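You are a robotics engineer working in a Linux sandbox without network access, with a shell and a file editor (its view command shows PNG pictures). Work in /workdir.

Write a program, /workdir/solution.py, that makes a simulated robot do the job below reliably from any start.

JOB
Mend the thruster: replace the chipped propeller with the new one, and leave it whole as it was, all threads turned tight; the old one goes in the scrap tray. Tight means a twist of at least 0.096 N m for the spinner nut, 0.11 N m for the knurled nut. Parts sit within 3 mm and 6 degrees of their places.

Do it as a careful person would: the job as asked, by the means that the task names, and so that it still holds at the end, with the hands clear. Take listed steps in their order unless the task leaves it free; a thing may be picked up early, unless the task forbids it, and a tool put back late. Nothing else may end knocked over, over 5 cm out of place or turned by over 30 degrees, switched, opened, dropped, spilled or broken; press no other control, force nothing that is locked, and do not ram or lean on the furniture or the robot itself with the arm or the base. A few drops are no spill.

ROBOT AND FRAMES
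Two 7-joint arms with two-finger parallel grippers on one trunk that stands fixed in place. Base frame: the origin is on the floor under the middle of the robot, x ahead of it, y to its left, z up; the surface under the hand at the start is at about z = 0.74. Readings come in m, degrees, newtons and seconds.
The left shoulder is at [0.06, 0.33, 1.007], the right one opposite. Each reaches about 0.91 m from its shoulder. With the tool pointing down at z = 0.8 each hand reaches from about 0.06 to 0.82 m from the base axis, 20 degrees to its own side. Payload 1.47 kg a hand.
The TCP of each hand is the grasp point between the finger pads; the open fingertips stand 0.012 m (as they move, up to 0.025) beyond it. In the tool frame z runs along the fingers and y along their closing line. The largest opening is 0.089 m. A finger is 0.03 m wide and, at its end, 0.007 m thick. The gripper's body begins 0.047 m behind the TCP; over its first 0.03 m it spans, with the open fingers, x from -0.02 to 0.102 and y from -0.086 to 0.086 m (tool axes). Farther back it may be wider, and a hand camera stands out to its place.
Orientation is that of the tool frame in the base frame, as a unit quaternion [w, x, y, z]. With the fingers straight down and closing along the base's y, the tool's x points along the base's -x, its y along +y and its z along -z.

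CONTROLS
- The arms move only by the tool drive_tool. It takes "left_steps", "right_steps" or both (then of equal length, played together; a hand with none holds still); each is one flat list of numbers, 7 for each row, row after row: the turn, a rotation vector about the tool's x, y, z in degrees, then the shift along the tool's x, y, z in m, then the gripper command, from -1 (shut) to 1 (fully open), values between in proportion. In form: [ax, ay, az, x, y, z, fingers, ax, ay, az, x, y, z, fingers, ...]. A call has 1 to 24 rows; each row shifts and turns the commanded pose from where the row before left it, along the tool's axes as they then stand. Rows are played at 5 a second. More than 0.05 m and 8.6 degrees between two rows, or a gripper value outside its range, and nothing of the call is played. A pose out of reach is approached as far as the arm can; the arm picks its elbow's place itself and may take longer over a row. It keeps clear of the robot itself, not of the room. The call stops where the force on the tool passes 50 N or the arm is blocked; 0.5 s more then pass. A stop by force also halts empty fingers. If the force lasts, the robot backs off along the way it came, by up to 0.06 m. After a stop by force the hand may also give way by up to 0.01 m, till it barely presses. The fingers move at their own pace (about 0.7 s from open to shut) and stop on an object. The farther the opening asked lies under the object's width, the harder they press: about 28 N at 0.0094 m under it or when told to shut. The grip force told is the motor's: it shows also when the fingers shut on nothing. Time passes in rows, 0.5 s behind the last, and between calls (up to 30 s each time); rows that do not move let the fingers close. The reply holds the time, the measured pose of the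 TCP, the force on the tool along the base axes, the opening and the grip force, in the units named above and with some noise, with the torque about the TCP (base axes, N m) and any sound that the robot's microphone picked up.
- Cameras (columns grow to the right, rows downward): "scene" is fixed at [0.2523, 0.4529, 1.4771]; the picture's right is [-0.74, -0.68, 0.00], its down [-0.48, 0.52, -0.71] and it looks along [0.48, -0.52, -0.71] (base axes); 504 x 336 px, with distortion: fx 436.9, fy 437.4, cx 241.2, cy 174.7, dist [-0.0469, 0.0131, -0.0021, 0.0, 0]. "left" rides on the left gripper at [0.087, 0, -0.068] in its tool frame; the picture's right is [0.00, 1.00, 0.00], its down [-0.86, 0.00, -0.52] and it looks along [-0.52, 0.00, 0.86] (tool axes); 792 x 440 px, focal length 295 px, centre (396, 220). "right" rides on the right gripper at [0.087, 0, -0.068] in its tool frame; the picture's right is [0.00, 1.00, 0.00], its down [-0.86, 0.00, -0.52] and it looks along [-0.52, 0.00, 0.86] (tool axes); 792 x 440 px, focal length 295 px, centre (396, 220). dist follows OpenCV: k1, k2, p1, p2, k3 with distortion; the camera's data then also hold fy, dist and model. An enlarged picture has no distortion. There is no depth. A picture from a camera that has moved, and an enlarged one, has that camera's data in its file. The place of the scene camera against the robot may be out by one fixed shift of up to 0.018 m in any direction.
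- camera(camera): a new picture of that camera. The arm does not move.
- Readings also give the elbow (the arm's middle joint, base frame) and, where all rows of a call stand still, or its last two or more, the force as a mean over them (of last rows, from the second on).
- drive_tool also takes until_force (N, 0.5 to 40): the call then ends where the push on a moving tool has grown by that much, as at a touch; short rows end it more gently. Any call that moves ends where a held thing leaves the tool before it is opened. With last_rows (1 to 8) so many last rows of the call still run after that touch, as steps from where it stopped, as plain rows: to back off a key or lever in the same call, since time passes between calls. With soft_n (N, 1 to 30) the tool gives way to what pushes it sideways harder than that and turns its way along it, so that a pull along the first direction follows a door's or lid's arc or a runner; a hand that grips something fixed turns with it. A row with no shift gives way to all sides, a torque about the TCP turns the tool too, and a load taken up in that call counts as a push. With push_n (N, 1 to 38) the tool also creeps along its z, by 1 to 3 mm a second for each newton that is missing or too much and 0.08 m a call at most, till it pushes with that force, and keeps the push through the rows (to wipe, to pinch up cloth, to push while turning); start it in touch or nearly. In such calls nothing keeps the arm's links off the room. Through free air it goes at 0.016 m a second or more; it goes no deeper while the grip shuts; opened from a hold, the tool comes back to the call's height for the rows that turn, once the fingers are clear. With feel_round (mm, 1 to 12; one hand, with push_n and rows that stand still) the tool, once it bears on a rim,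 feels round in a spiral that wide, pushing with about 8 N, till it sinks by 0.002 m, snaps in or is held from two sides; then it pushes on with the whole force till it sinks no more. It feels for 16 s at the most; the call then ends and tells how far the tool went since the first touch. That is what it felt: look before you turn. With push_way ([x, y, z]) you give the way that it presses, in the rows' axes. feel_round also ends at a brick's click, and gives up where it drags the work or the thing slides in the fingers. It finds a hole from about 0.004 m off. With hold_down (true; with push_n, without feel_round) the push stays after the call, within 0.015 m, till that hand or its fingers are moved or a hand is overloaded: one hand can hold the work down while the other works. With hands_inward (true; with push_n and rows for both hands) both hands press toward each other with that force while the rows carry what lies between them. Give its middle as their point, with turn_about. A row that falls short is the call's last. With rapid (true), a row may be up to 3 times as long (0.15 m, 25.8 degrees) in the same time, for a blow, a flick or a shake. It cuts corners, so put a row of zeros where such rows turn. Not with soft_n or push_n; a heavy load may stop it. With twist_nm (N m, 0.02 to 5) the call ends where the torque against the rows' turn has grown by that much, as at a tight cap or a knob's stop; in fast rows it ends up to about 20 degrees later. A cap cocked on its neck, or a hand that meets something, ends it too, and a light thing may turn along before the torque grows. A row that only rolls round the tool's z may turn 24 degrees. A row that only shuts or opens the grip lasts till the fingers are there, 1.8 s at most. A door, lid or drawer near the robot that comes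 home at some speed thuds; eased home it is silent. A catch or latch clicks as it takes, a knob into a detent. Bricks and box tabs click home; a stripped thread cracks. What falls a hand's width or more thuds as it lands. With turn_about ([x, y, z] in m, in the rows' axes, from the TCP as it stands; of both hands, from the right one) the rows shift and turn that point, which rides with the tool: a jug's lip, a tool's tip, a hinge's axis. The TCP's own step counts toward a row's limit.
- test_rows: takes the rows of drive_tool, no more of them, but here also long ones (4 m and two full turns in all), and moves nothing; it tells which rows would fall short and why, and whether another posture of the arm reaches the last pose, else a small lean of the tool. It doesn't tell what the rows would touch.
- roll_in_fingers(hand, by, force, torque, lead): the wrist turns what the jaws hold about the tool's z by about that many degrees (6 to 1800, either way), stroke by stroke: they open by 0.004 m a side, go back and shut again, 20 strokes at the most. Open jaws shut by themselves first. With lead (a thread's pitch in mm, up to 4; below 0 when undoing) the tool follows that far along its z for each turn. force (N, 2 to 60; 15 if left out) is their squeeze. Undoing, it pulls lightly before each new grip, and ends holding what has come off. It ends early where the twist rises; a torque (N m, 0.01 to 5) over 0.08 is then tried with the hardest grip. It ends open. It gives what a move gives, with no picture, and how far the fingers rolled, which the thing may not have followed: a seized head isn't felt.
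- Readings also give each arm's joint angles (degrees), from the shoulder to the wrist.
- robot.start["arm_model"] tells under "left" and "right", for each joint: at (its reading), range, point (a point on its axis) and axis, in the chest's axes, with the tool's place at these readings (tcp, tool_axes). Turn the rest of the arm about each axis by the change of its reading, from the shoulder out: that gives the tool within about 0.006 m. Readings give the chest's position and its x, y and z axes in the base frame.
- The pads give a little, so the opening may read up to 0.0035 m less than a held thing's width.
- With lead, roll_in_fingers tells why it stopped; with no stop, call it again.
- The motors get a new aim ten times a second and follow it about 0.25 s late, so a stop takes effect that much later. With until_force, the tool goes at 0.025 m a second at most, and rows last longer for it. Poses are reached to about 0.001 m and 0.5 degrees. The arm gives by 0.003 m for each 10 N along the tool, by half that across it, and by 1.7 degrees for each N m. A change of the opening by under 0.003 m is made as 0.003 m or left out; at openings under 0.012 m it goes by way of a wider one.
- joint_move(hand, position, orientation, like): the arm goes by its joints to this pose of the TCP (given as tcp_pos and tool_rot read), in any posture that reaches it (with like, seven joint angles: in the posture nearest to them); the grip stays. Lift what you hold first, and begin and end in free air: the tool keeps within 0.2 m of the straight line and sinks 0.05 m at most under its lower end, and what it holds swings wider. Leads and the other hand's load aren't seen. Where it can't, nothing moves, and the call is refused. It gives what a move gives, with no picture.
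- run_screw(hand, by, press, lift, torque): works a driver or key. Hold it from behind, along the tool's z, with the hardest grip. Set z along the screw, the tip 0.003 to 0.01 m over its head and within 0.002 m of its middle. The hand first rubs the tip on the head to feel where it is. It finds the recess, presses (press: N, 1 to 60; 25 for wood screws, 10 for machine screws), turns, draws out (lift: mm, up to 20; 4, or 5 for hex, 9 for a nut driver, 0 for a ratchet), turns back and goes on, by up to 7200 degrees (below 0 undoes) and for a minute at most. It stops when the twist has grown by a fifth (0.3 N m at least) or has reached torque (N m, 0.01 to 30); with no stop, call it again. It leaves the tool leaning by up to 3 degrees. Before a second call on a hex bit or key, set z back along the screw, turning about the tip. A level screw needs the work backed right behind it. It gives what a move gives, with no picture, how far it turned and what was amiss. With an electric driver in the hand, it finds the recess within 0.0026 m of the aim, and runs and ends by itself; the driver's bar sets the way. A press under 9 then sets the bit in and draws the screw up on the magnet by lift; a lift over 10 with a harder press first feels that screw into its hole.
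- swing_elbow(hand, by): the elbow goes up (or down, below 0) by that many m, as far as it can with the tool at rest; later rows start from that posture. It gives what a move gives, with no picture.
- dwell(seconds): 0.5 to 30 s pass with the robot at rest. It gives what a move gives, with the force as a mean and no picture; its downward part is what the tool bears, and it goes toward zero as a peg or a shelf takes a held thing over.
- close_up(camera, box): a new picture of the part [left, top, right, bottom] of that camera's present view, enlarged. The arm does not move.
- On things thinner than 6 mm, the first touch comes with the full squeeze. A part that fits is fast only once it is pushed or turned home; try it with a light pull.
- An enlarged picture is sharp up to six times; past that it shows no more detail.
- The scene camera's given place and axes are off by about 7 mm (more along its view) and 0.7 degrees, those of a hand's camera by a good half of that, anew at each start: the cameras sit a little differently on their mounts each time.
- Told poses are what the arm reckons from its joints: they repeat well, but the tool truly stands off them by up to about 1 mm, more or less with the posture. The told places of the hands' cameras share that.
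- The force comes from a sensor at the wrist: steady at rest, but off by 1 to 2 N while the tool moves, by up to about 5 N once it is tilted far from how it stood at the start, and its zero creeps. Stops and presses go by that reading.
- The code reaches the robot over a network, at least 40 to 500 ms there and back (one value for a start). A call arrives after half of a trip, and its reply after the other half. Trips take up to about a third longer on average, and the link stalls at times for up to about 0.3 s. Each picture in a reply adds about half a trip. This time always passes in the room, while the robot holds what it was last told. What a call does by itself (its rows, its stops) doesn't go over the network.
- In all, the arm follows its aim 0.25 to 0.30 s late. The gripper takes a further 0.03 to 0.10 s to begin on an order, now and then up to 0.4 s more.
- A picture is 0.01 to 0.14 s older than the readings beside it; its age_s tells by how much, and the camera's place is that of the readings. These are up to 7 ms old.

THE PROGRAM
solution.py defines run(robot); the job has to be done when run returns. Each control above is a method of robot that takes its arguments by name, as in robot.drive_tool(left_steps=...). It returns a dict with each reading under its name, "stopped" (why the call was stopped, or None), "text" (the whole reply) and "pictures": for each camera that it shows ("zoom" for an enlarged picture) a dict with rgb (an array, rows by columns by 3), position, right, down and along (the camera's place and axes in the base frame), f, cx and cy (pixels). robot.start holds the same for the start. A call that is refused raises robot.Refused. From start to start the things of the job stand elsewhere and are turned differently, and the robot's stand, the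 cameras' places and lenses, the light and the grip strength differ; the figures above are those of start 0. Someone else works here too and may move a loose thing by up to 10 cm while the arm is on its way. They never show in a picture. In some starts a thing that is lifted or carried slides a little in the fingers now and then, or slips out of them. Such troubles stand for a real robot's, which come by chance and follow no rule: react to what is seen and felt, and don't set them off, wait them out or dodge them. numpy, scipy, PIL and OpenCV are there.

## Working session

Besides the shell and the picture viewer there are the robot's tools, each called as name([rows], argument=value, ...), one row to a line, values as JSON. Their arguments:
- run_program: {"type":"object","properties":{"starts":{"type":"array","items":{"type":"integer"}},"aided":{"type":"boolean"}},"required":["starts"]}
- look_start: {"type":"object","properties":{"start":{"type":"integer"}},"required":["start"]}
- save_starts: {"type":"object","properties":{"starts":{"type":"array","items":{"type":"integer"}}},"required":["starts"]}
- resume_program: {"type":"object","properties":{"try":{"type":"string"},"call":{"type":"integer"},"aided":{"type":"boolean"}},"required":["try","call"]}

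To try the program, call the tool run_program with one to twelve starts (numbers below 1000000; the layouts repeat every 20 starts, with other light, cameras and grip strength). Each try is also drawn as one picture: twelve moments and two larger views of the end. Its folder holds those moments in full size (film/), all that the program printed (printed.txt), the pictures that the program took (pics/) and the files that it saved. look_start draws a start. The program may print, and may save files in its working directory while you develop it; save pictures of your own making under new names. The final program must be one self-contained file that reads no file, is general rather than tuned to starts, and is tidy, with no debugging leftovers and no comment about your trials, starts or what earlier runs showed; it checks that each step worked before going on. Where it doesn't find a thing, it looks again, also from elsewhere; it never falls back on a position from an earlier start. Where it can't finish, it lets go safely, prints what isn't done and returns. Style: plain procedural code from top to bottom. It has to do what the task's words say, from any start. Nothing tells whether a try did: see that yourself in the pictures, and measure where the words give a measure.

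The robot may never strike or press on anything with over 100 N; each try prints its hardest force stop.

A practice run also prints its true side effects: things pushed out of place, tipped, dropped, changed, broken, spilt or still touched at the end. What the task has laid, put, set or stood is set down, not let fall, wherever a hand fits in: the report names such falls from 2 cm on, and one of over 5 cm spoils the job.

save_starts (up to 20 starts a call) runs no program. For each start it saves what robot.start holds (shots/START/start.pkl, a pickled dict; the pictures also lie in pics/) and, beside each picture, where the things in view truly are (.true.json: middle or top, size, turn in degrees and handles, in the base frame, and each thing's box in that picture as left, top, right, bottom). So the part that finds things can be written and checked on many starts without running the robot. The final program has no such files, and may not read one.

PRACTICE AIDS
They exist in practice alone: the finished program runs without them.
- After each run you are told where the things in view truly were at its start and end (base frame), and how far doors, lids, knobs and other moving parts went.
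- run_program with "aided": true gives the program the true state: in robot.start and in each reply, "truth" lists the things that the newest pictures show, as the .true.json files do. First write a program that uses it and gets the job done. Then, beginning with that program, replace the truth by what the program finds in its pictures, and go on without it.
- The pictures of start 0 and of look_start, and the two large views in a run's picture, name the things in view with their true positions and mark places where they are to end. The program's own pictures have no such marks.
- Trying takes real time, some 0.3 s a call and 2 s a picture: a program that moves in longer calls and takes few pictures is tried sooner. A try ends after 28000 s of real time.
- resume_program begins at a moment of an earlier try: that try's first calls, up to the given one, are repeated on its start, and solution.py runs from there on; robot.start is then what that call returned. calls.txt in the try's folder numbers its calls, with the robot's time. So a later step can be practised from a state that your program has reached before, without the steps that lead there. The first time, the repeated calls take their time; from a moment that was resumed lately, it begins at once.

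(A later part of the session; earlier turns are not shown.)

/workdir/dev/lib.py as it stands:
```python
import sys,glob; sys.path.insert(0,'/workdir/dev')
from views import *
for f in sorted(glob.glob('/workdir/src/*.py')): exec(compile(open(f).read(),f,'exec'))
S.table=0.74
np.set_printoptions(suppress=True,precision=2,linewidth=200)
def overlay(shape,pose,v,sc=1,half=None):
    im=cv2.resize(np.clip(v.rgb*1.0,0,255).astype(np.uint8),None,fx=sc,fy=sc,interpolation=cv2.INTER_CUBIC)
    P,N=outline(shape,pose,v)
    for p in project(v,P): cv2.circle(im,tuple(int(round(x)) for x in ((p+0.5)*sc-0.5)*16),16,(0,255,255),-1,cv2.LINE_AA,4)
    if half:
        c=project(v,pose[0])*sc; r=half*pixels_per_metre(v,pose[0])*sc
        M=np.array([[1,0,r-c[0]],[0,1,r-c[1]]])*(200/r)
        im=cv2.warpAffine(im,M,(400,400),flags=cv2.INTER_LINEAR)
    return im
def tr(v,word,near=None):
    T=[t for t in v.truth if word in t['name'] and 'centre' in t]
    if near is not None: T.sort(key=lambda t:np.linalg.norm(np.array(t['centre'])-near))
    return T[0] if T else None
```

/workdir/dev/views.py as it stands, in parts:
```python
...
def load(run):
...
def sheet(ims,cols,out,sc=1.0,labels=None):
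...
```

```bash
cd /workdir && sed -E 's/F \[.*\] Mz [-0-9.]+//; s/ +/ /g; s/ w [0-9. ]+ q/ q/' runs/010_start0/log.txt | cut -c1-130 | head -100
```

```text
== left [0.535, 0.03]
 #1 2.0 drive r n7 [ 377.3 -105.2 1104.2] y-144.8 l-0.2 r-0.1 q [ 26 -17 8 112 2 86 -2] 
 #2 4.3 drive r n8 [ 329.5 -400. 1040.3] y165.4 l-0.1 r-0.1 q [ 4 -41 -13 139 -8 82 10] 
 #3 6.6 drive l n8 [ 367.2 136.1 1077.6] y148.1 l-0.1 r0.0 q [ 37 -22 -4 121 -2 82 2] 
 #4 9.5 drive l n7 [534.4 29.7 891.5] y148.0 l-0.1 r0.0 q [ 35 22 -4 102 2 57 -1] 
 #5 12.2 drive l n6 [534.8 29.7 890.1] y12.7 l-0.0 r0.0 q [ 19 22 15 102 -7 57 -130] 
 #6 13.1 drive l n1 [534.5 29.8 889.6] y12.7 l-0.0 r0.0 q [ 19 22 15 102 -7 57 -130] 
 #7 16.2 drive l n12 [534.3 29.7 889.6] y-77.0 l-0.2 r-0.1 q [ 53 23 -23 102 11 57 128] 
 #8 17.1 drive l n1 [534.9 30.2 889.8] y-77.3 l-0.2 r-0.1 q [ 52 23 -23 102 11 57 128] 
 #9 20.3 drive l n12 [534.7 30.1 889.7] y12.4 l-0.1 r-0.0 q [ 19 22 15 102 -7 57 -131] 
 #10 21.2 drive l n1 [534.7 30. 889.7] y12.5 l-0.1 r-0.0 q [ 19 22 15 102 -7 57 -131] 
 #11 24.3 drive l n12 [534.4 29.8 889.8] y-77.1 l-0.2 r-0.1 q [ 53 23 -24 102 11 57 128] 
 #12 25.2 drive l n1 [534.5 29.8 889.7] y-77.4 l-0.2 r-0.1 q [ 53 23 -24 102 11 57 127] 
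== left [0.485, 0.12]
 #13 27.1 drive l n6 [534.3 29.5 889.5] y147.5 l-0.1 r-0.1 q [ 37 22 -5 102 2 57 -1] 
 #14 29.1 drive l n3 [484.9 119.1 889.6] y153.5 l-0.1 r-0.1 q [ 34 6 -8 123 1 51 -1] 
 #15 31.0 drive l n6 [485. 119.2 889.8] y18.3 l-0.0 r0.1 q [ 25 6 2 123 0 51 -135] 
 #16 31.9 drive l n1 [485.5 119.2 889.8] y18.5 l-0.0 r0.1 q [ 25 6 2 123 0 51 -135] 
 #17 35.0 drive l n12 [485.4 119.4 889.8] y-71.1 l0.0 r0.0 q [ 35 6 -9 123 1 51 134] 
 #18 35.9 drive l n1 [485.1 119.5 890. ] y-71.2 l0.1 r0.1 q [ 35 6 -9 123 1 51 134] 
 #19 39.0 drive l n12 [485.3 118.8 890.1] y18.5 l0.0 r-0.1 q [ 26 6 0 123 0 51 -135] 
 #20 39.9 drive l n1 [485.3 119. 890. ] y18.9 l0.0 r-0.1 q [ 26 6 0 123 0 51 -135] 
 #21 43.0 drive l n12 [485. 118.7 890.1] y-71.3 l-0.1 r0.1 q [ 36 6 -10 123 1 51 134] 
 #22 43.9 drive l n1 [485. 118.7 890.2] y-71.6 l-0.1 r0.1 q [ 36 6 -10 123 1 51 134] 
== left [0.36, 0]
 #23 45.8 drive l n6 [485.4 119.2 890.1] y153.2 l-0.1 r-0.1 q [ 28 6 -2 123 0 51 0] 
 #24 47.5 drive l n5 [359.1 -0.6 890.1] y132.2 l0.1 r-0.3 q [ 38 1 10 129 -1 50 1] 
 #25 49.4 drive l n6 [359.7 -0.8 890.3] y-3.1 l-0.0 r-0.2 q [ 35 1 12 129 0 50 -135] 
 #26 50.2 drive l n1 [359.8 -0.7 890.3] y-2.7 l-0.0 r-0.2 q [ 35 1 12 129 0 50 -135] 
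 #27 53.3 drive l n12 [359.9 -0.2 890.2] y-92.8 l-0.1 r0.1 q [ 36 1 12 129 0 50 135] 
 #28 54.2 drive l n1 [360. -0.2 890.2] y-92.9 l-0.1 r0.1 q [ 36 1 12 129 0 50 135] 
 #29 57.3 drive l n12 [359.9 -0.6 890.2] y-2.9 l-0.1 r0.0 q [ 31 1 17 129 -1 50 -135] 
 #30 58.2 drive l n1 [359.9 -0.7 890.2] y-2.6 l-0.1 r0.0 q [ 31 1 17 129 -1 50 -134] 
 #31 61.3 drive l n12 [360. -0.3 890.1] y-92.8 l-0.2 r0.1 q [ 32 1 16 129 0 50 135] 
 #32 62.2 drive l n1 [360. -0.3 890.1] y-92.8 l-0.2 r0.1 q [ 32 1 16 129 0 50 135] 
== left [0.66, 0.13]
 #33 64.1 drive l n6 [360.1 -0.6 890.1] y132.2 l-0.3 r-0.0 q [ 30 1 18 129 0 50 0] 
 #34 66.7 drive l n9 [660.3 130. 889.2] y161.2 l0.0 r0.2 q [16 36 4 80 -2 64 1] 
 #35 68.8 drive l n6 [659.8 129.2 889.9] y26.3 l-0.0 r0.0 q [ -1 39 28 79 -18 66 -125] 
 #36 69.7 drive l n1 [659.8 129.2 889.7] y26.6 l-0.0 r0.1 q [ -1 39 28 79 -18 66 -125] 
 #37 73.5 drive l n12 [659.7 129.7 890. ] y-63.5 l0.0 r0.0 q [ 33 37 -20 80 13 65 128] 
 #38 74.4 drive l n1 [659.6 129.7 889.8] y-63.5 l0.0 r0.0 q [ 33 37 -20 80 13 66 128] 
 #39 77.7 drive l n12 [660. 130.1 889.5] y26.5 l-0.2 r-0.2 q [ -2 39 28 79 -19 66 -124] 
 #40 78.6 drive l n1 [659.8 130. 889.2] y26.3 l-0.2 r-0.1 q [ -2 39 28 80 -19 66 -124] 
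 #41 81.8 drive l n12 [659.9 129.9 889.4] y-63.5 l-0.1 r0.1 q [ 34 38 -21 80 14 65 127] 
 #42 82.7 drive l n1 [659.9 130.2 889.4] y-63.3 l-0.2 r-0.0 q [ 34 38 -21 80 14 65 127] 
== left [0.38, 0.2]
 #43 84.7 drive l n6 [659.5 130.4 889.6] y161.2 l0.0 r0.0 q [16 36 3 80 -2 64 1] 
 #44 87.1 drive l n8 [379.2 200.1 889.8] y157.7 l-0.1 r0.1 q [ 17 -18 5 149 2 49 -2] 
 #45 89.0 drive l n6 [380.3 200.1 890.1] y22.5 l-0.2 r0.2 q [ 36 -18 -13 149 -6 50 -131] 
 #46 89.9 drive l n1 [379.8 200.2 889.6] y22.7 l-0.2 r0.2 q [ 35 -18 -13 149 -6 49 -130] 
 #47 93.0 drive l n12 [380.3 200.1 890.1] y-66.8 l-0.1 r-0.1 q [ -3 -20 24 148 11 50 127] 
 #48 93.9 drive l n1 [380.2 200.1 890. ] y-67.2 l-0.1 r-0.1 q [ -3 -20 24 148 11 50 126] 
 #49 97.0 drive l n12 [379.9 199.8 889.5] y22.7 l-0.0 r0.2 q [ 36 -18 -14 149 -6 50 -130] 
 #50 97.9 drive l n1 [379.9 199.5 889.6] y23.0 l-0.0 r0.2 q [ 36 -18 -13 149 -6 50 -130] 
 #51 101.0 drive l n12 [380.3 199.8 890. ] y-67.2 l-0.1 r-0.1 q [ -4 -20 26 148 12 50 126] 
 #52 101.8 drive l n1 [380.2 200.2 889.7] y-67.2 l-0.1 r-0.1 q [ -4 -20 26 148 11 50 126] 
== left [0.485, -0.08]
 #53 103.7 drive l n6 [380.4 200. 890. ] y157.5 l-0.2 r0.2 q [ 16 -18 6 148 3 50 -3] 
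 #54 106.8 drive l n8 [485. -79.1 890.5] y136.1 l-0.2 r0.2 q [32 28 15 93 -8 60 5] 
 #55 108.7 drive l n6 [484.7 -79.8 890.6] y0.8 l-0.1 r-0.1 q [ 13 32 38 93 -22 62 -122] 
 #56 110.4 drive l n1 [484.2 -80. 889.2] y1.1 l-0.1 r-0.1 q [ 14 32 38 93 -22 62 -121] 
 #57 113.6 drive l n12 [484. -80.1 889.4] y-89.0 l-0.1 r-0.2 q [ 50 27 -7 94 4 60 133] 
 #58 114.5 drive l n1 [484.2 -80.2 889.6] y-89.2 l-0.1 r-0.2 q [ 49 27 -7 93 4 60 132] 
 #59 117.6 drive l n12 [484. -80.1 890. ] y0.8 l-0.1 r-0.1 q [ 13 32 39 93 -22 62 -121] 
 #60 118.5 drive l n1 [484.2 -80. 890. ] y1.1 l-0.1 r-0.1 q [ 13 32 38 93 -22 62 -121] 
 #61 121.8 drive l n12 [484.4 -80.1 889.8] y-89.0 l-0.2 r-0.1 q [ 49 27 -6 94 4 59 133] 
 #62 122.6 drive l n1 [484.3 -80.2 889.7] y-89.0 l-0.2 r-0.1 q [ 49 27 -6 94 4 59 133] 
== left [0.585, -0.08]
 #63 124.5 drive l n6 [483.7 -80.6 889.7] y135.8 l0.0 r0.0 q [31 28 16 94 -8 60 5] 
 #64 125.8 drive l n3 [584.8 -80.2 890.3] y142.1 l-0.2 r0.2 q [30 45 12 65 -9 71 4] 
 #65 127.7 drive l n6 [584.7 -79.4 889.7] y6.8 l0.1 r-0.2 q [ 18 49 35 65 -26 73 -123] 
 #66 128.6 drive l n1 [584.1 -80.2 889.6] y6.8 l-0.0 r0.0 q [ 18 49 35 65 -26 74 -123] 
 #67 131.7 drive l n12 [584.6 -80.7 890. ] y-83.0 l0.2 r0.0 q [ 46 45 -12 65 9 71 131] 
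 #68 132.6 drive l n1 [584.4 -80.7 889.7] y-83.0 l0.0 r-0.2 q [ 46 45 -12 66 9 71 130] 
 #69 135.8 drive l n12 [584.6 -80.4 889.8] y6.8 l-0.1 r-0.1 q [ 18 49 34 65 -26 73 -123] 
 #70 136.7 drive l n1 [584.6 -80.4 889.5] y6.9 l-0.1 r-0.0 q [ 18 49 34 65 -26 73 -123] 
 #71 139.8 drive l n12 [584.6 -80.3 890.5] y-82.8 l0.0 r0.0 q [ 46 45 -13 66 10 71 130] 
 #72 140.7 drive l n1 [584.5 -80.2 890.2] y-83.1 l0.1 r-0.1 q [ 46 45 -13 66 10 71 130] 
== right [0.535, -0.03]
 #73 142.3 drive l n4 [ 583.6 -80. 1032.4] y-83.1 l0.1 r0.1 q [ 41 54 -12 26 10 101 133] left hand out of reach, approached as far
 #74 144.5 drive l n7 [ 583.5 -79.3 1031.9] y141.7 l-0.1 r0.4 q [ 35 53 10 27 -8 100 2] 
 #75 148.3 drive l n14 [ 329.1 400.2 1038.5] y-165.4 l-0.0 r0.3 q [ 1 -41 -12 139 -7 81 8] 
 #76 149.6 drive r n1 [ 329.9 -399.9 1040.6] y165.5 l-0.1 r-0.1 q [ 4 -41 -13 139 -8 82 9] 
 #77 153.0 drive r n12 [534.2 -29.6 890.4] y-147.8 l0.0 r-0.1 q [ 26 22 7 102 -3 57 2] 
 #78 155.2 drive r n6 [534.4 -30. 890.1] y77.2 l0.0 r0.2 q [ 42 22 -12 102 5 57 132] 
 #79 156.1 drive r n1 [534.4 -29.7 890.5] y77.3 l-0.0 r0.0 q [ 42 22 -12 102 5 57 132] 
 #80 159.2 drive r n12 [534.6 -29.7 890.3] y-12.3 l-0.1 r-0.2 q [ 9 24 27 101 -13 58 -127] 
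 #81 160.1 drive r n1 [534.6 -29.8 890.2] y-12.7 l-0.1 r-0.2 q [ 9 24 27 101 -13 58 -127] 
 #82 163.2 drive r n12 [534.9 -31. 890.5] y76.9 l-0.2 r0.0 q [ 42 22 -12 102 5 57 132] 
 #83 164.1 drive r n1 [534.7 -30.2 890.4] y77.3 l-0.2 r0.0 q [ 42 22 -12 102 5 57 131] 
 #84 167.2 drive r n12 [534.6 -29.8 890.3] y-12.2 l-0.3 r0.0 q [ 9 24 26 102 -12 57 -127] 
 #85 168.0 drive r n1 [534.6 -29.8 890.4] y-12.5 l-0.3 r0.0 q [ 9 24 26 102 -12 57 -127] 
== right [0.485, -0.12]
 #86 169.9 drive r n6 [534.7 -29.6 889.9] y-147.8 l-0.2 r-0.2 q [ 26 22 7 101 -3 57 2] 
 #87 172.0 drive r n3 [ 485.2 -119.3 890.4] y-153.3 l0.1 r0.1 q [ 22 6 5 123 -1 51 0] 
 #88 174.7 drive r n6 [ 484.5 -120. 890.6] y71.4 l0.2 r0.1 q [ 28 6 -1 123 0 51 135] 
 #89 175.6 drive r n1 [ 484.6 -119.9 890.6] y71.4 l0.2 r0.1 q [ 28 6 -1 123 0 51 135] 
 #90 178.7 drive r n12 [ 484. -119.7 890.7] y-18.5 l0.2 r0.3 q [ 13 6 14 123 -2 51 -134] 
 #91 179.6 drive r n1 [ 484.2 -120. 890.7] y-18.8 l0.2 r0.3 q [ 13 6 14 123 -2 51 -134] 
```

```bash
cd /workdir && grep -c joint runs/010_start0/calls.txt; cat dev/views.py dev/mont.py; ls runs/009_start11/film | head -20; grep -n -B12 -A3 'RAISED Slipped' runs/009_start11/log.txt | cut -c1-220 | head -60
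```

```text
1
import pickle, cv2, numpy as np, sys
from types import SimpleNamespace
def load(run):
    out=[]
    with open(run+'/views.pkl','rb') as f:
        while True:
            try: d=pickle.load(f)
            except EOFError: break
            d['rgb']=cv2.imdecode(d['rgb'],cv2.IMREAD_COLOR).astype(np.float32)
            out.append(SimpleNamespace(**d))
    return out
def sheet(ims,cols,out,sc=1.0,labels=None):
    ims=[cv2.resize(np.clip(i,0,255).astype(np.uint8),None,fx=sc,fy=sc,interpolation=cv2.INTER_AREA if sc<1 else cv2.INTER_CUBIC) for i in ims]
    h=max(i.shape[0] for i in ims); w=max(i.shape[1] for i in ims)
    rows=-(-len(ims)//cols); S=np.zeros((rows*h,cols*w,3),np.uint8)
    for k,i in enumerate(ims):
        i=np.ascontiguousarray(i)
        if labels: cv2.putText(i,str(labels[k]),(3,14),0,0.45,(0,255,0),1)
        S[k//cols*h:k//cols*h+i.shape[0],k%cols*w:k%cols*w+i.shape[1]]=i
    cv2.imwrite(out,S[...,::-1])
import sys
from PIL import Image, ImageDraw
out,cols=sys.argv[1],int(sys.argv[2]); fs=sys.argv[3:]
sc=1.0
if fs[0].startswith('s='): sc=float(fs[0][2:]); fs=fs[1:]
ims=[Image.open(f).convert('RGB') for f in fs]
w=int(max(i.size[0] for i in ims)*sc);h=int(max(i.size[1] for i in ims)*sc)
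M=Image.new('RGB',(w*cols,h*((len(ims)+cols-1)//cols)))
for k,(im,f) in enumerate(zip(ims,fs)):
    im=im.resize((int(im.size[0]*sc),int(im.size[1]*sc)),Image.LANCZOS)
    ImageDraw.Draw(im).text((3,3),'/'.join(f.split('/')[-3:]),fill=(255,0,255))
    M.paste(im,(k%cols*w,k//cols*h))
M.save(out)
00_0s.png
01_23s.png
02_62s.png
03_87s.png
04_111s.png
05_139s.png
06_208s.png
07_266s.png
08_332s.png
09_415s.png
10_578s.png
11_651s.png
329-<    unscrew -> None cpu 0.0
330->    lift() t=578
331-      #288  580.4 drive l n5 [483.9  82.4 874.9] y-75.3 l-0.1 r-0.1 F [-0.6, -0.2, -0.4] Mz 0.01 w 0.0187 27.0 q [ 156  -18 -123  120  -19   52  149] 
332-      #289  581.5 drive l n1 [483.7  82.  886.7] y-75.3 l-0.1 r-0.1 F [-0.7, 0.3, -0.3] Mz 0.01 w 0.0187 27.6 q [ 155  -17 -122  119  -18   53  148] 
333-<    lift -> True cpu 0.0
334-<  fetch -> None cpu 0.2
335->  park([484.2  81.6 834.4]) t=582
336->    free_spot({'left'}, 0.0102, spinner nut) t=582
337-<    free_spot -> [301.2  60.6] cpu 0.0
338->    set_down([301.2  60.6]) t=582
339-      #290  584.2 drive l n8 [301.1  60.8 887.2] y-108.1 l-0.2 r0.0 F [-0.3, 0.0, -0.5] Mz 0.01 w 0.0187 27.2 q [ 163   31 -118  144   34   56   93] 
340-      #291  586.7 drive l n21 [300.9  59.6 845.2] y-108.1 l-0.2 r0.0 F [-0.6, -0.1, 0.2] Mz 0.02 w 0.0 21.8 q [ 155   29 -106  147   38   49   91] STOP 9 (left hand): the held thing left the tool; the commanded pose 
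341:<    set_down RAISED Slipped()
342:<  park RAISED Slipped()
343->  fetch(spinner nut, [484.2  81.6 834.4]) t=587
344->    find(spinner nut, [484.2  81.6 834.4]) t=587
345->      inspect(spinner nut, left, [301.2  60.6]) t=587
```

View /workdir/runs/009_start11/film.png

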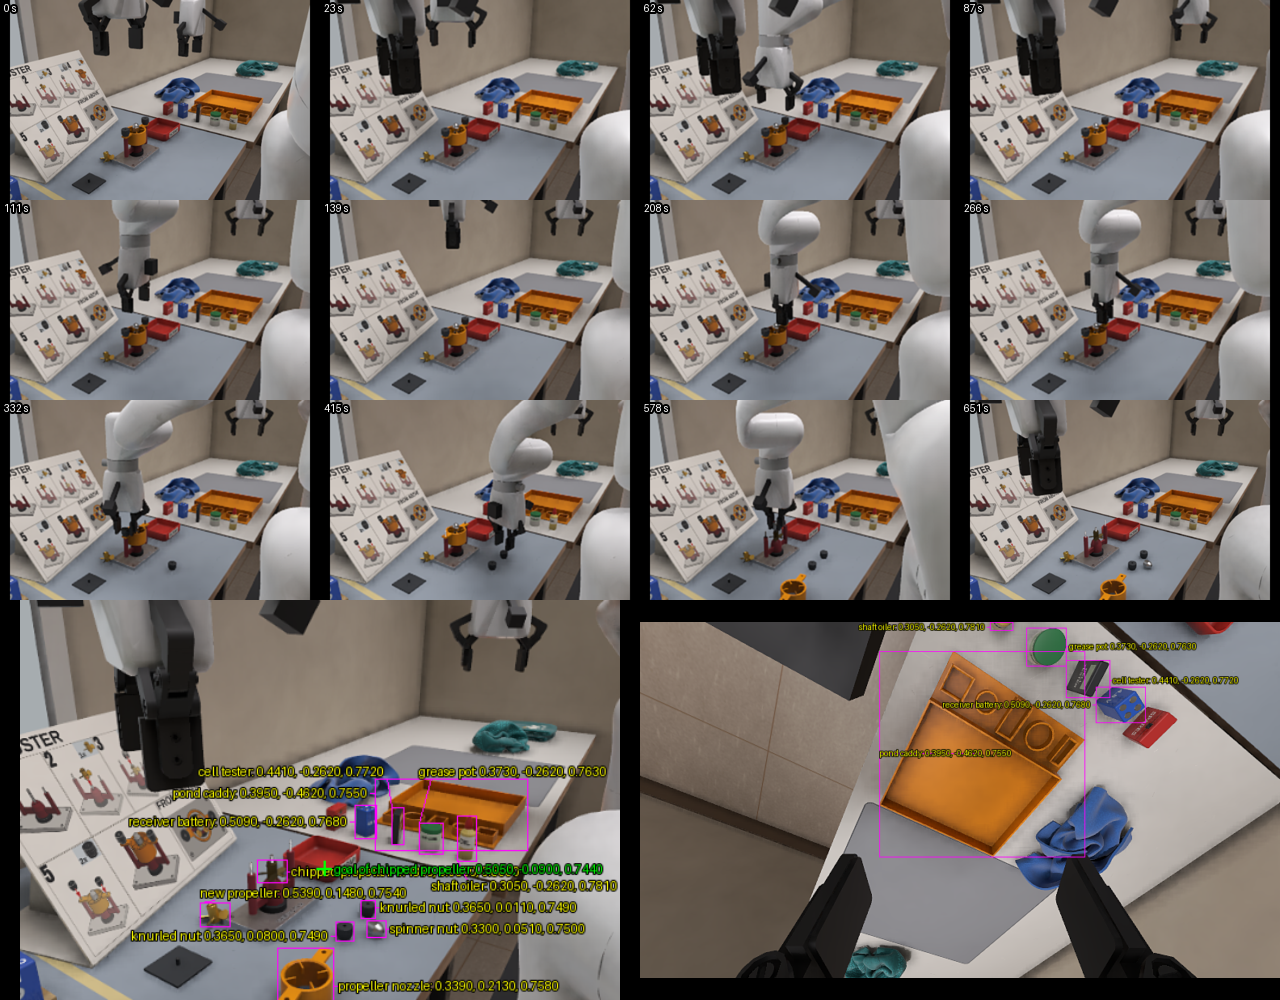

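```bash
cd /workdir && for d in runs/007_*; do echo "$d: $(grep -c -i 'left the tool' $d/printed.txt) $(grep -i 'left the tool' $d/printed.txt | cut -c1-110 | tr '\n' '|')"; done; grep -E 'look_in_hand ->' runs/009_start{0,1,5,11}/log.txt | sed 's/ cpu.*//; s/  */ /g' | cut -c1-190
```

```text
runs/007_start1: 0 
runs/007_start10: 0 
runs/007_start11: 0 
runs/007_start13: 1 5 0 STOP t 107.6 p [ 0.3549 -0.0003  0.8677] rv [ 0.  -0.2  0. ] F [-0.3, 0.2, 0.1] M [-0.02, -0.05, 0.0] w 0.|
runs/007_start16: 0 
runs/007_start2: 0 
runs/007_start3: 0 
runs/007_start5: 2 3 1 STOP t 94.3 p [0.4055 0.1077 0.8901] rv [-0.2 -0.1  0.1] F [0.2, 0.2, 0.0] M [-0.02, 0.03, -0.01] w 0.0 19|4 0 STOP t 106.5 p [0.4073 0.0466 0.8676] rv [ 0.1 -0.1 -0.1] F [0.3, 0.3, 0.1] M [-0.03, 0.06, -0.01] w 0.0 2|
runs/007_start6: 2 0 1 STOP t 38.1 p [0.3547 0.0499 0.8897] rv [0. 0. 0.] F [-0.1, -0.1, -0.1] M [0.02, -0.01, 0.01] w 0.0 22.9 q|1 0 STOP t 49.4 p [0.3535 0.0528 0.8408] rv [-0.1 -0.1  0. ] F [-0.1, -0.4, -0.4] M [0.05, -0.02, 0.01] w 0.0 |
runs/007_start7: 0 
runs/007_start8: 0 
runs/007_start9: 1 1 1 STOP t 48.2 p [0.3541 0.0788 0.8894] rv [-0.2 -0.1 -0.1] F [-0.6, -0.3, -0.4] M [0.04, -0.07, -0.01] w 0.0|
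runs/009_start0/log.txt:< look_in_hand -> True share 0.88 mid [-2. 0.1 20.4] lean -0.0 at [417.4 29.3 762.8] tilt 0.3 yaw -3.1 | err [ 1.4 -0.7 -1.2] true tilt 0 yaw -172.0
runs/009_start0/log.txt:< look_in_hand -> True share 0.89 mid [-1.7 0.1 20.5] lean -0.2 at [415.7 -38. 762.9] tilt 0.1 yaw 146.8 | err [ 0.7 1. -1.1] true tilt 0 yaw -39.0
runs/009_start0/log.txt:< look_in_hand -> True share 0.76 mid [ 0.2 -0. 20.8] lean -0.6 at [385.8 156.4 773.1] tilt 0.5 yaw 2.0 | err [-0.2 -0.6 0.1] true tilt 0 yaw -88.0
runs/009_start0/log.txt:< look_in_hand -> True share 0.65 mid [-0.2 0. 11.8] lean -0.2 at [358.1 -2.6 769.2] tilt 0.4 yaw -16.2 | err [ 0.1 -0.6 0.2] true tilt 0 yaw 154.0
runs/009_start0/log.txt:< look_in_hand -> True share 0.67 mid [ 0. 0.1 26.6] lean 0.7 at [542.4 -93.8 771.8] tilt 0.8 yaw 47.1 | err [ 0.4 -0.8 0.8] true tilt 0 yaw -87.0
runs/009_start0/log.txt:< look_in_hand -> True share 0.66 mid [-1. -0.1 27.6] lean -2.1 at [534.6 30. 870.8] tilt 2.5 yaw -45.2 | err [-0.4 0. -0.2] true tilt 0 yaw -178.0
runs/009_start0/log.txt:< look_in_hand -> True share 0.69 mid [-0.8 -0.1 15. ] lean 0.3 at [534.9 29.7 872.3] tilt 2.6 yaw 46.1 | err [-0.1 -0.3 1.3] true tilt 2 yaw -160.0
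runs/009_start1/log.txt:< look_in_hand -> True share 0.87 mid [-1.1 0.1 20.6] lean 0.2 at [ 415.4 -119.6 763.1] tilt 0.0 yaw -3.6 | err [ 1.4 -0.6 -0.9] true tilt 0 yaw 173.0
runs/009_start1/log.txt:< look_in_hand -> True share 0.86 mid [-1. 0.1 20.1] lean 0.4 at [ 415.4 -188.7 764.2] tilt 0.3 yaw -6.8 | err [ 1.4 -0.7 0.2] true tilt 1 yaw 180.0
runs/009_start1/log.txt:< look_in_hand -> True share 0.82 mid [ 0.9 0.1 21.1] lean -0.1 at [ 360.6 -284. 774.2] tilt 0.4 yaw -6.2 | err [0.6 1. 0.2] true tilt 0 yaw -96.0
runs/009_start1/log.txt:< look_in_hand -> True share 0.73 mid [ 0.3 0.1 12.3] lean 0.1 at [407.6 -53.2 770.3] tilt 0.1 yaw -0.7 | err [-0.4 0.8 1.3] true tilt 0 yaw -179.0
runs/009_start1/log.txt:< look_in_hand -> True share 0.65 mid [ 0.7 0.1 25.2] lean 0.8 at [ 546.7 -273.7 773.7] tilt 0.6 yaw 46.5 | err [-0.3 -0.7 1.7] true tilt 0 yaw -91.0
runs/009_start1/log.txt:< look_in_hand -> True share 0.62 mid [ 1.2 0.1 25.6] lean 0.7 at [ 535.5 -119.2 873.8] tilt 0.4 yaw 47.7 | err [0.5 0.8 1.8] true tilt 1 yaw 91.0
runs/009_start1/log.txt:< look_in_hand -> True share 0.64 mid [ 0.2 0. 14.8] lean -0.1 at [ 535.1 -119.7 872.1] tilt 3.4 yaw -14.4 | err [0.1 0.3 1.1] true tilt 3 yaw 167.0
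runs/009_start5/log.txt:< look_in_hand -> True share 0.86 mid [-1.7 -0.1 20.3] lean 0.0 at [417. 29.7 762.8] tilt 0.3 yaw -3.0 | err [ 1. -0.3 -1.2] true tilt 0 yaw -174.0
runs/009_start5/log.txt:< look_in_hand -> True share 0.80 mid [-2.5 0.1 22.5] lean 0.9 at [399.7 -37.2 766.3] tilt 0.5 yaw -19.2 | err [ 0.7 -1.2 0.3] true tilt 0 yaw 156.0
runs/009_start5/log.txt:< look_in_hand -> True share 0.74 mid [ 1.4 -0. 20.2] lean -0.0 at [444.5 193.3 774.5] tilt 1.0 yaw -4.7 | err [0.5 0.3 0.5] true tilt 1 yaw -95.0
runs/009_start5/log.txt:< look_in_hand -> True share 0.67 mid [ 0.7 0. 15.2] lean -0.1 at [349.4 29.5 765.9] tilt 0.1 yaw -28.8 | err [1.4 0.5 1.9] true tilt 0 yaw 142.0
runs/009_start5/log.txt:< look_in_hand -> True share 0.70 mid [ 0.7 -0. 24.5] lean 1.0 at [ 501.6 -110.5 772.3] tilt 0.9 yaw 3.6 | err [0.6 0.5 1.3] true tilt 0 yaw -131.0
runs/009_start5/log.txt:< look_in_hand -> True share 0.69 mid [-0.2 0.1 27. ] lean -1.4 at [535. 30.7 872.9] tilt 1.6 yaw -44.2 | err [ 0. -0.3 0.9] true tilt 0 yaw -178.0
runs/009_start5/log.txt:< look_in_hand -> True share 0.63 mid [ 0.2 -0. 12.9] lean -0.9 at [535.1 30.3 874.3] tilt 4.1 yaw 59.2 | err [0.1 0.3 1.3] true tilt 1 yaw -160.0
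runs/009_start11/log.txt:< look_in_hand -> True share 0.86 mid [-1. 0.3 20.6] lean -0.2 at [365.7 82.8 762.7] tilt 0.3 yaw 115.3 | err [-0.3 1.8 -0.3] true tilt 0 yaw -76.0
runs/009_start11/log.txt:< look_in_hand -> True share 0.86 mid [-1. 0.3 20.6] lean -0.1 at [364.1 13.6 763.3] tilt 0.2 yaw 144.1 | err [-0.9 2.6 -0.7] true tilt 0 yaw -39.0
runs/009_start11/log.txt:< look_in_hand -> True share 0.77 mid [ 1.3 0.1 21.2] lean -0.4 at [337.1 213. 773.8] tilt 0.6 yaw 7.3 | err [-0.9 0. 0.8] true tilt 1 yaw -83.0
```

```bash
cd /workdir && ls runs/009_start*/free*; python3 dev/mont.py /tmp/m.png 4 $(for s in 0 1 5 11; do ls -tr runs/009_start$s/free*.png | sort -V | sed -n 2p; done); grep -E 'likely' runs/009_start{0,1,5,11}/log.txt | grep '<' | sed 's/  */ /g' | cut -c1-150
```

```text
runs/009_start0/free23.png
runs/009_start0/free4.png
runs/009_start0/free51.png
runs/009_start0/free55.png
runs/009_start1/free23.png
runs/009_start1/free4.png
runs/009_start1/free42.png
runs/009_start1/free46.png
runs/009_start1/free49.png
runs/009_start11/free23.png
runs/009_start11/free4.png
runs/009_start5/free23.png
runs/009_start5/free4.png
runs/009_start5/free48.png
runs/009_start5/free51.png
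runs/009_start5/free55.png
runs/009_start5/free58.png
runs/009_start0/log.txt:< likely_places -> [] cpu 6.3
runs/009_start0/log.txt:< likely_places -> [] cpu 5.9
runs/009_start0/log.txt:< likely_places -> [] cpu 0.1
runs/009_start0/log.txt:< likely_places -> [] cpu 0.7
runs/009_start0/log.txt:< likely_places -> [] cpu 0.1
runs/009_start0/log.txt:< likely_places -> [[664.9 127.8 760.9]] cpu 1.3
runs/009_start1/log.txt:< likely_places -> [] cpu 7.7
runs/009_start1/log.txt:< likely_places -> [] cpu 6.6
runs/009_start1/log.txt:< likely_places -> [[479.1 -13.6 753.4],[473.1 -33.6 762.3]] cpu 2.8
runs/009_start5/log.txt:< likely_places -> [] cpu 6.1
runs/009_start5/log.txt:< likely_places -> [] cpu 5.6
runs/009_start5/log.txt:< likely_places -> [] cpu 0.1
runs/009_start5/log.txt:< likely_places -> [] cpu 0.1
runs/009_start5/log.txt:< likely_places -> [[375.3 116.3 753.3]] cpu 1.9
runs/009_start11/log.txt:< likely_places -> [[542.2 151.6 753.4]] cpu 8.3
runs/009_start11/log.txt:< likely_places -> [[335.2 56.6 752.4],[359.2 12.6 760.4],[225.2 -19.4 752.4],[215.2 44.6 760.4]] cpu 2.4
```

View /tmp/m.png

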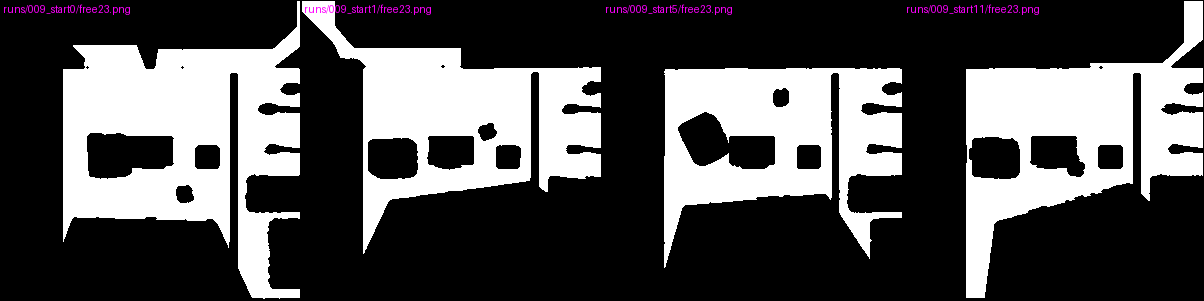

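```bash
cd /workdir && cat > /tmp/v.py <<'E'
exec(open('/workdir/dev/lib.py').read())
V=load('runs/009_start0')
c=[v for v in V if v.caller=='calibrate']
sheet([c[i].rgb for i in (1,3,4,6,9,12)],2,'/tmp/m.png',sc=0.95)
print(c[0].rgb.shape)
E
python3 /tmp/v.py
```

```text
(440, 792, 3)
```

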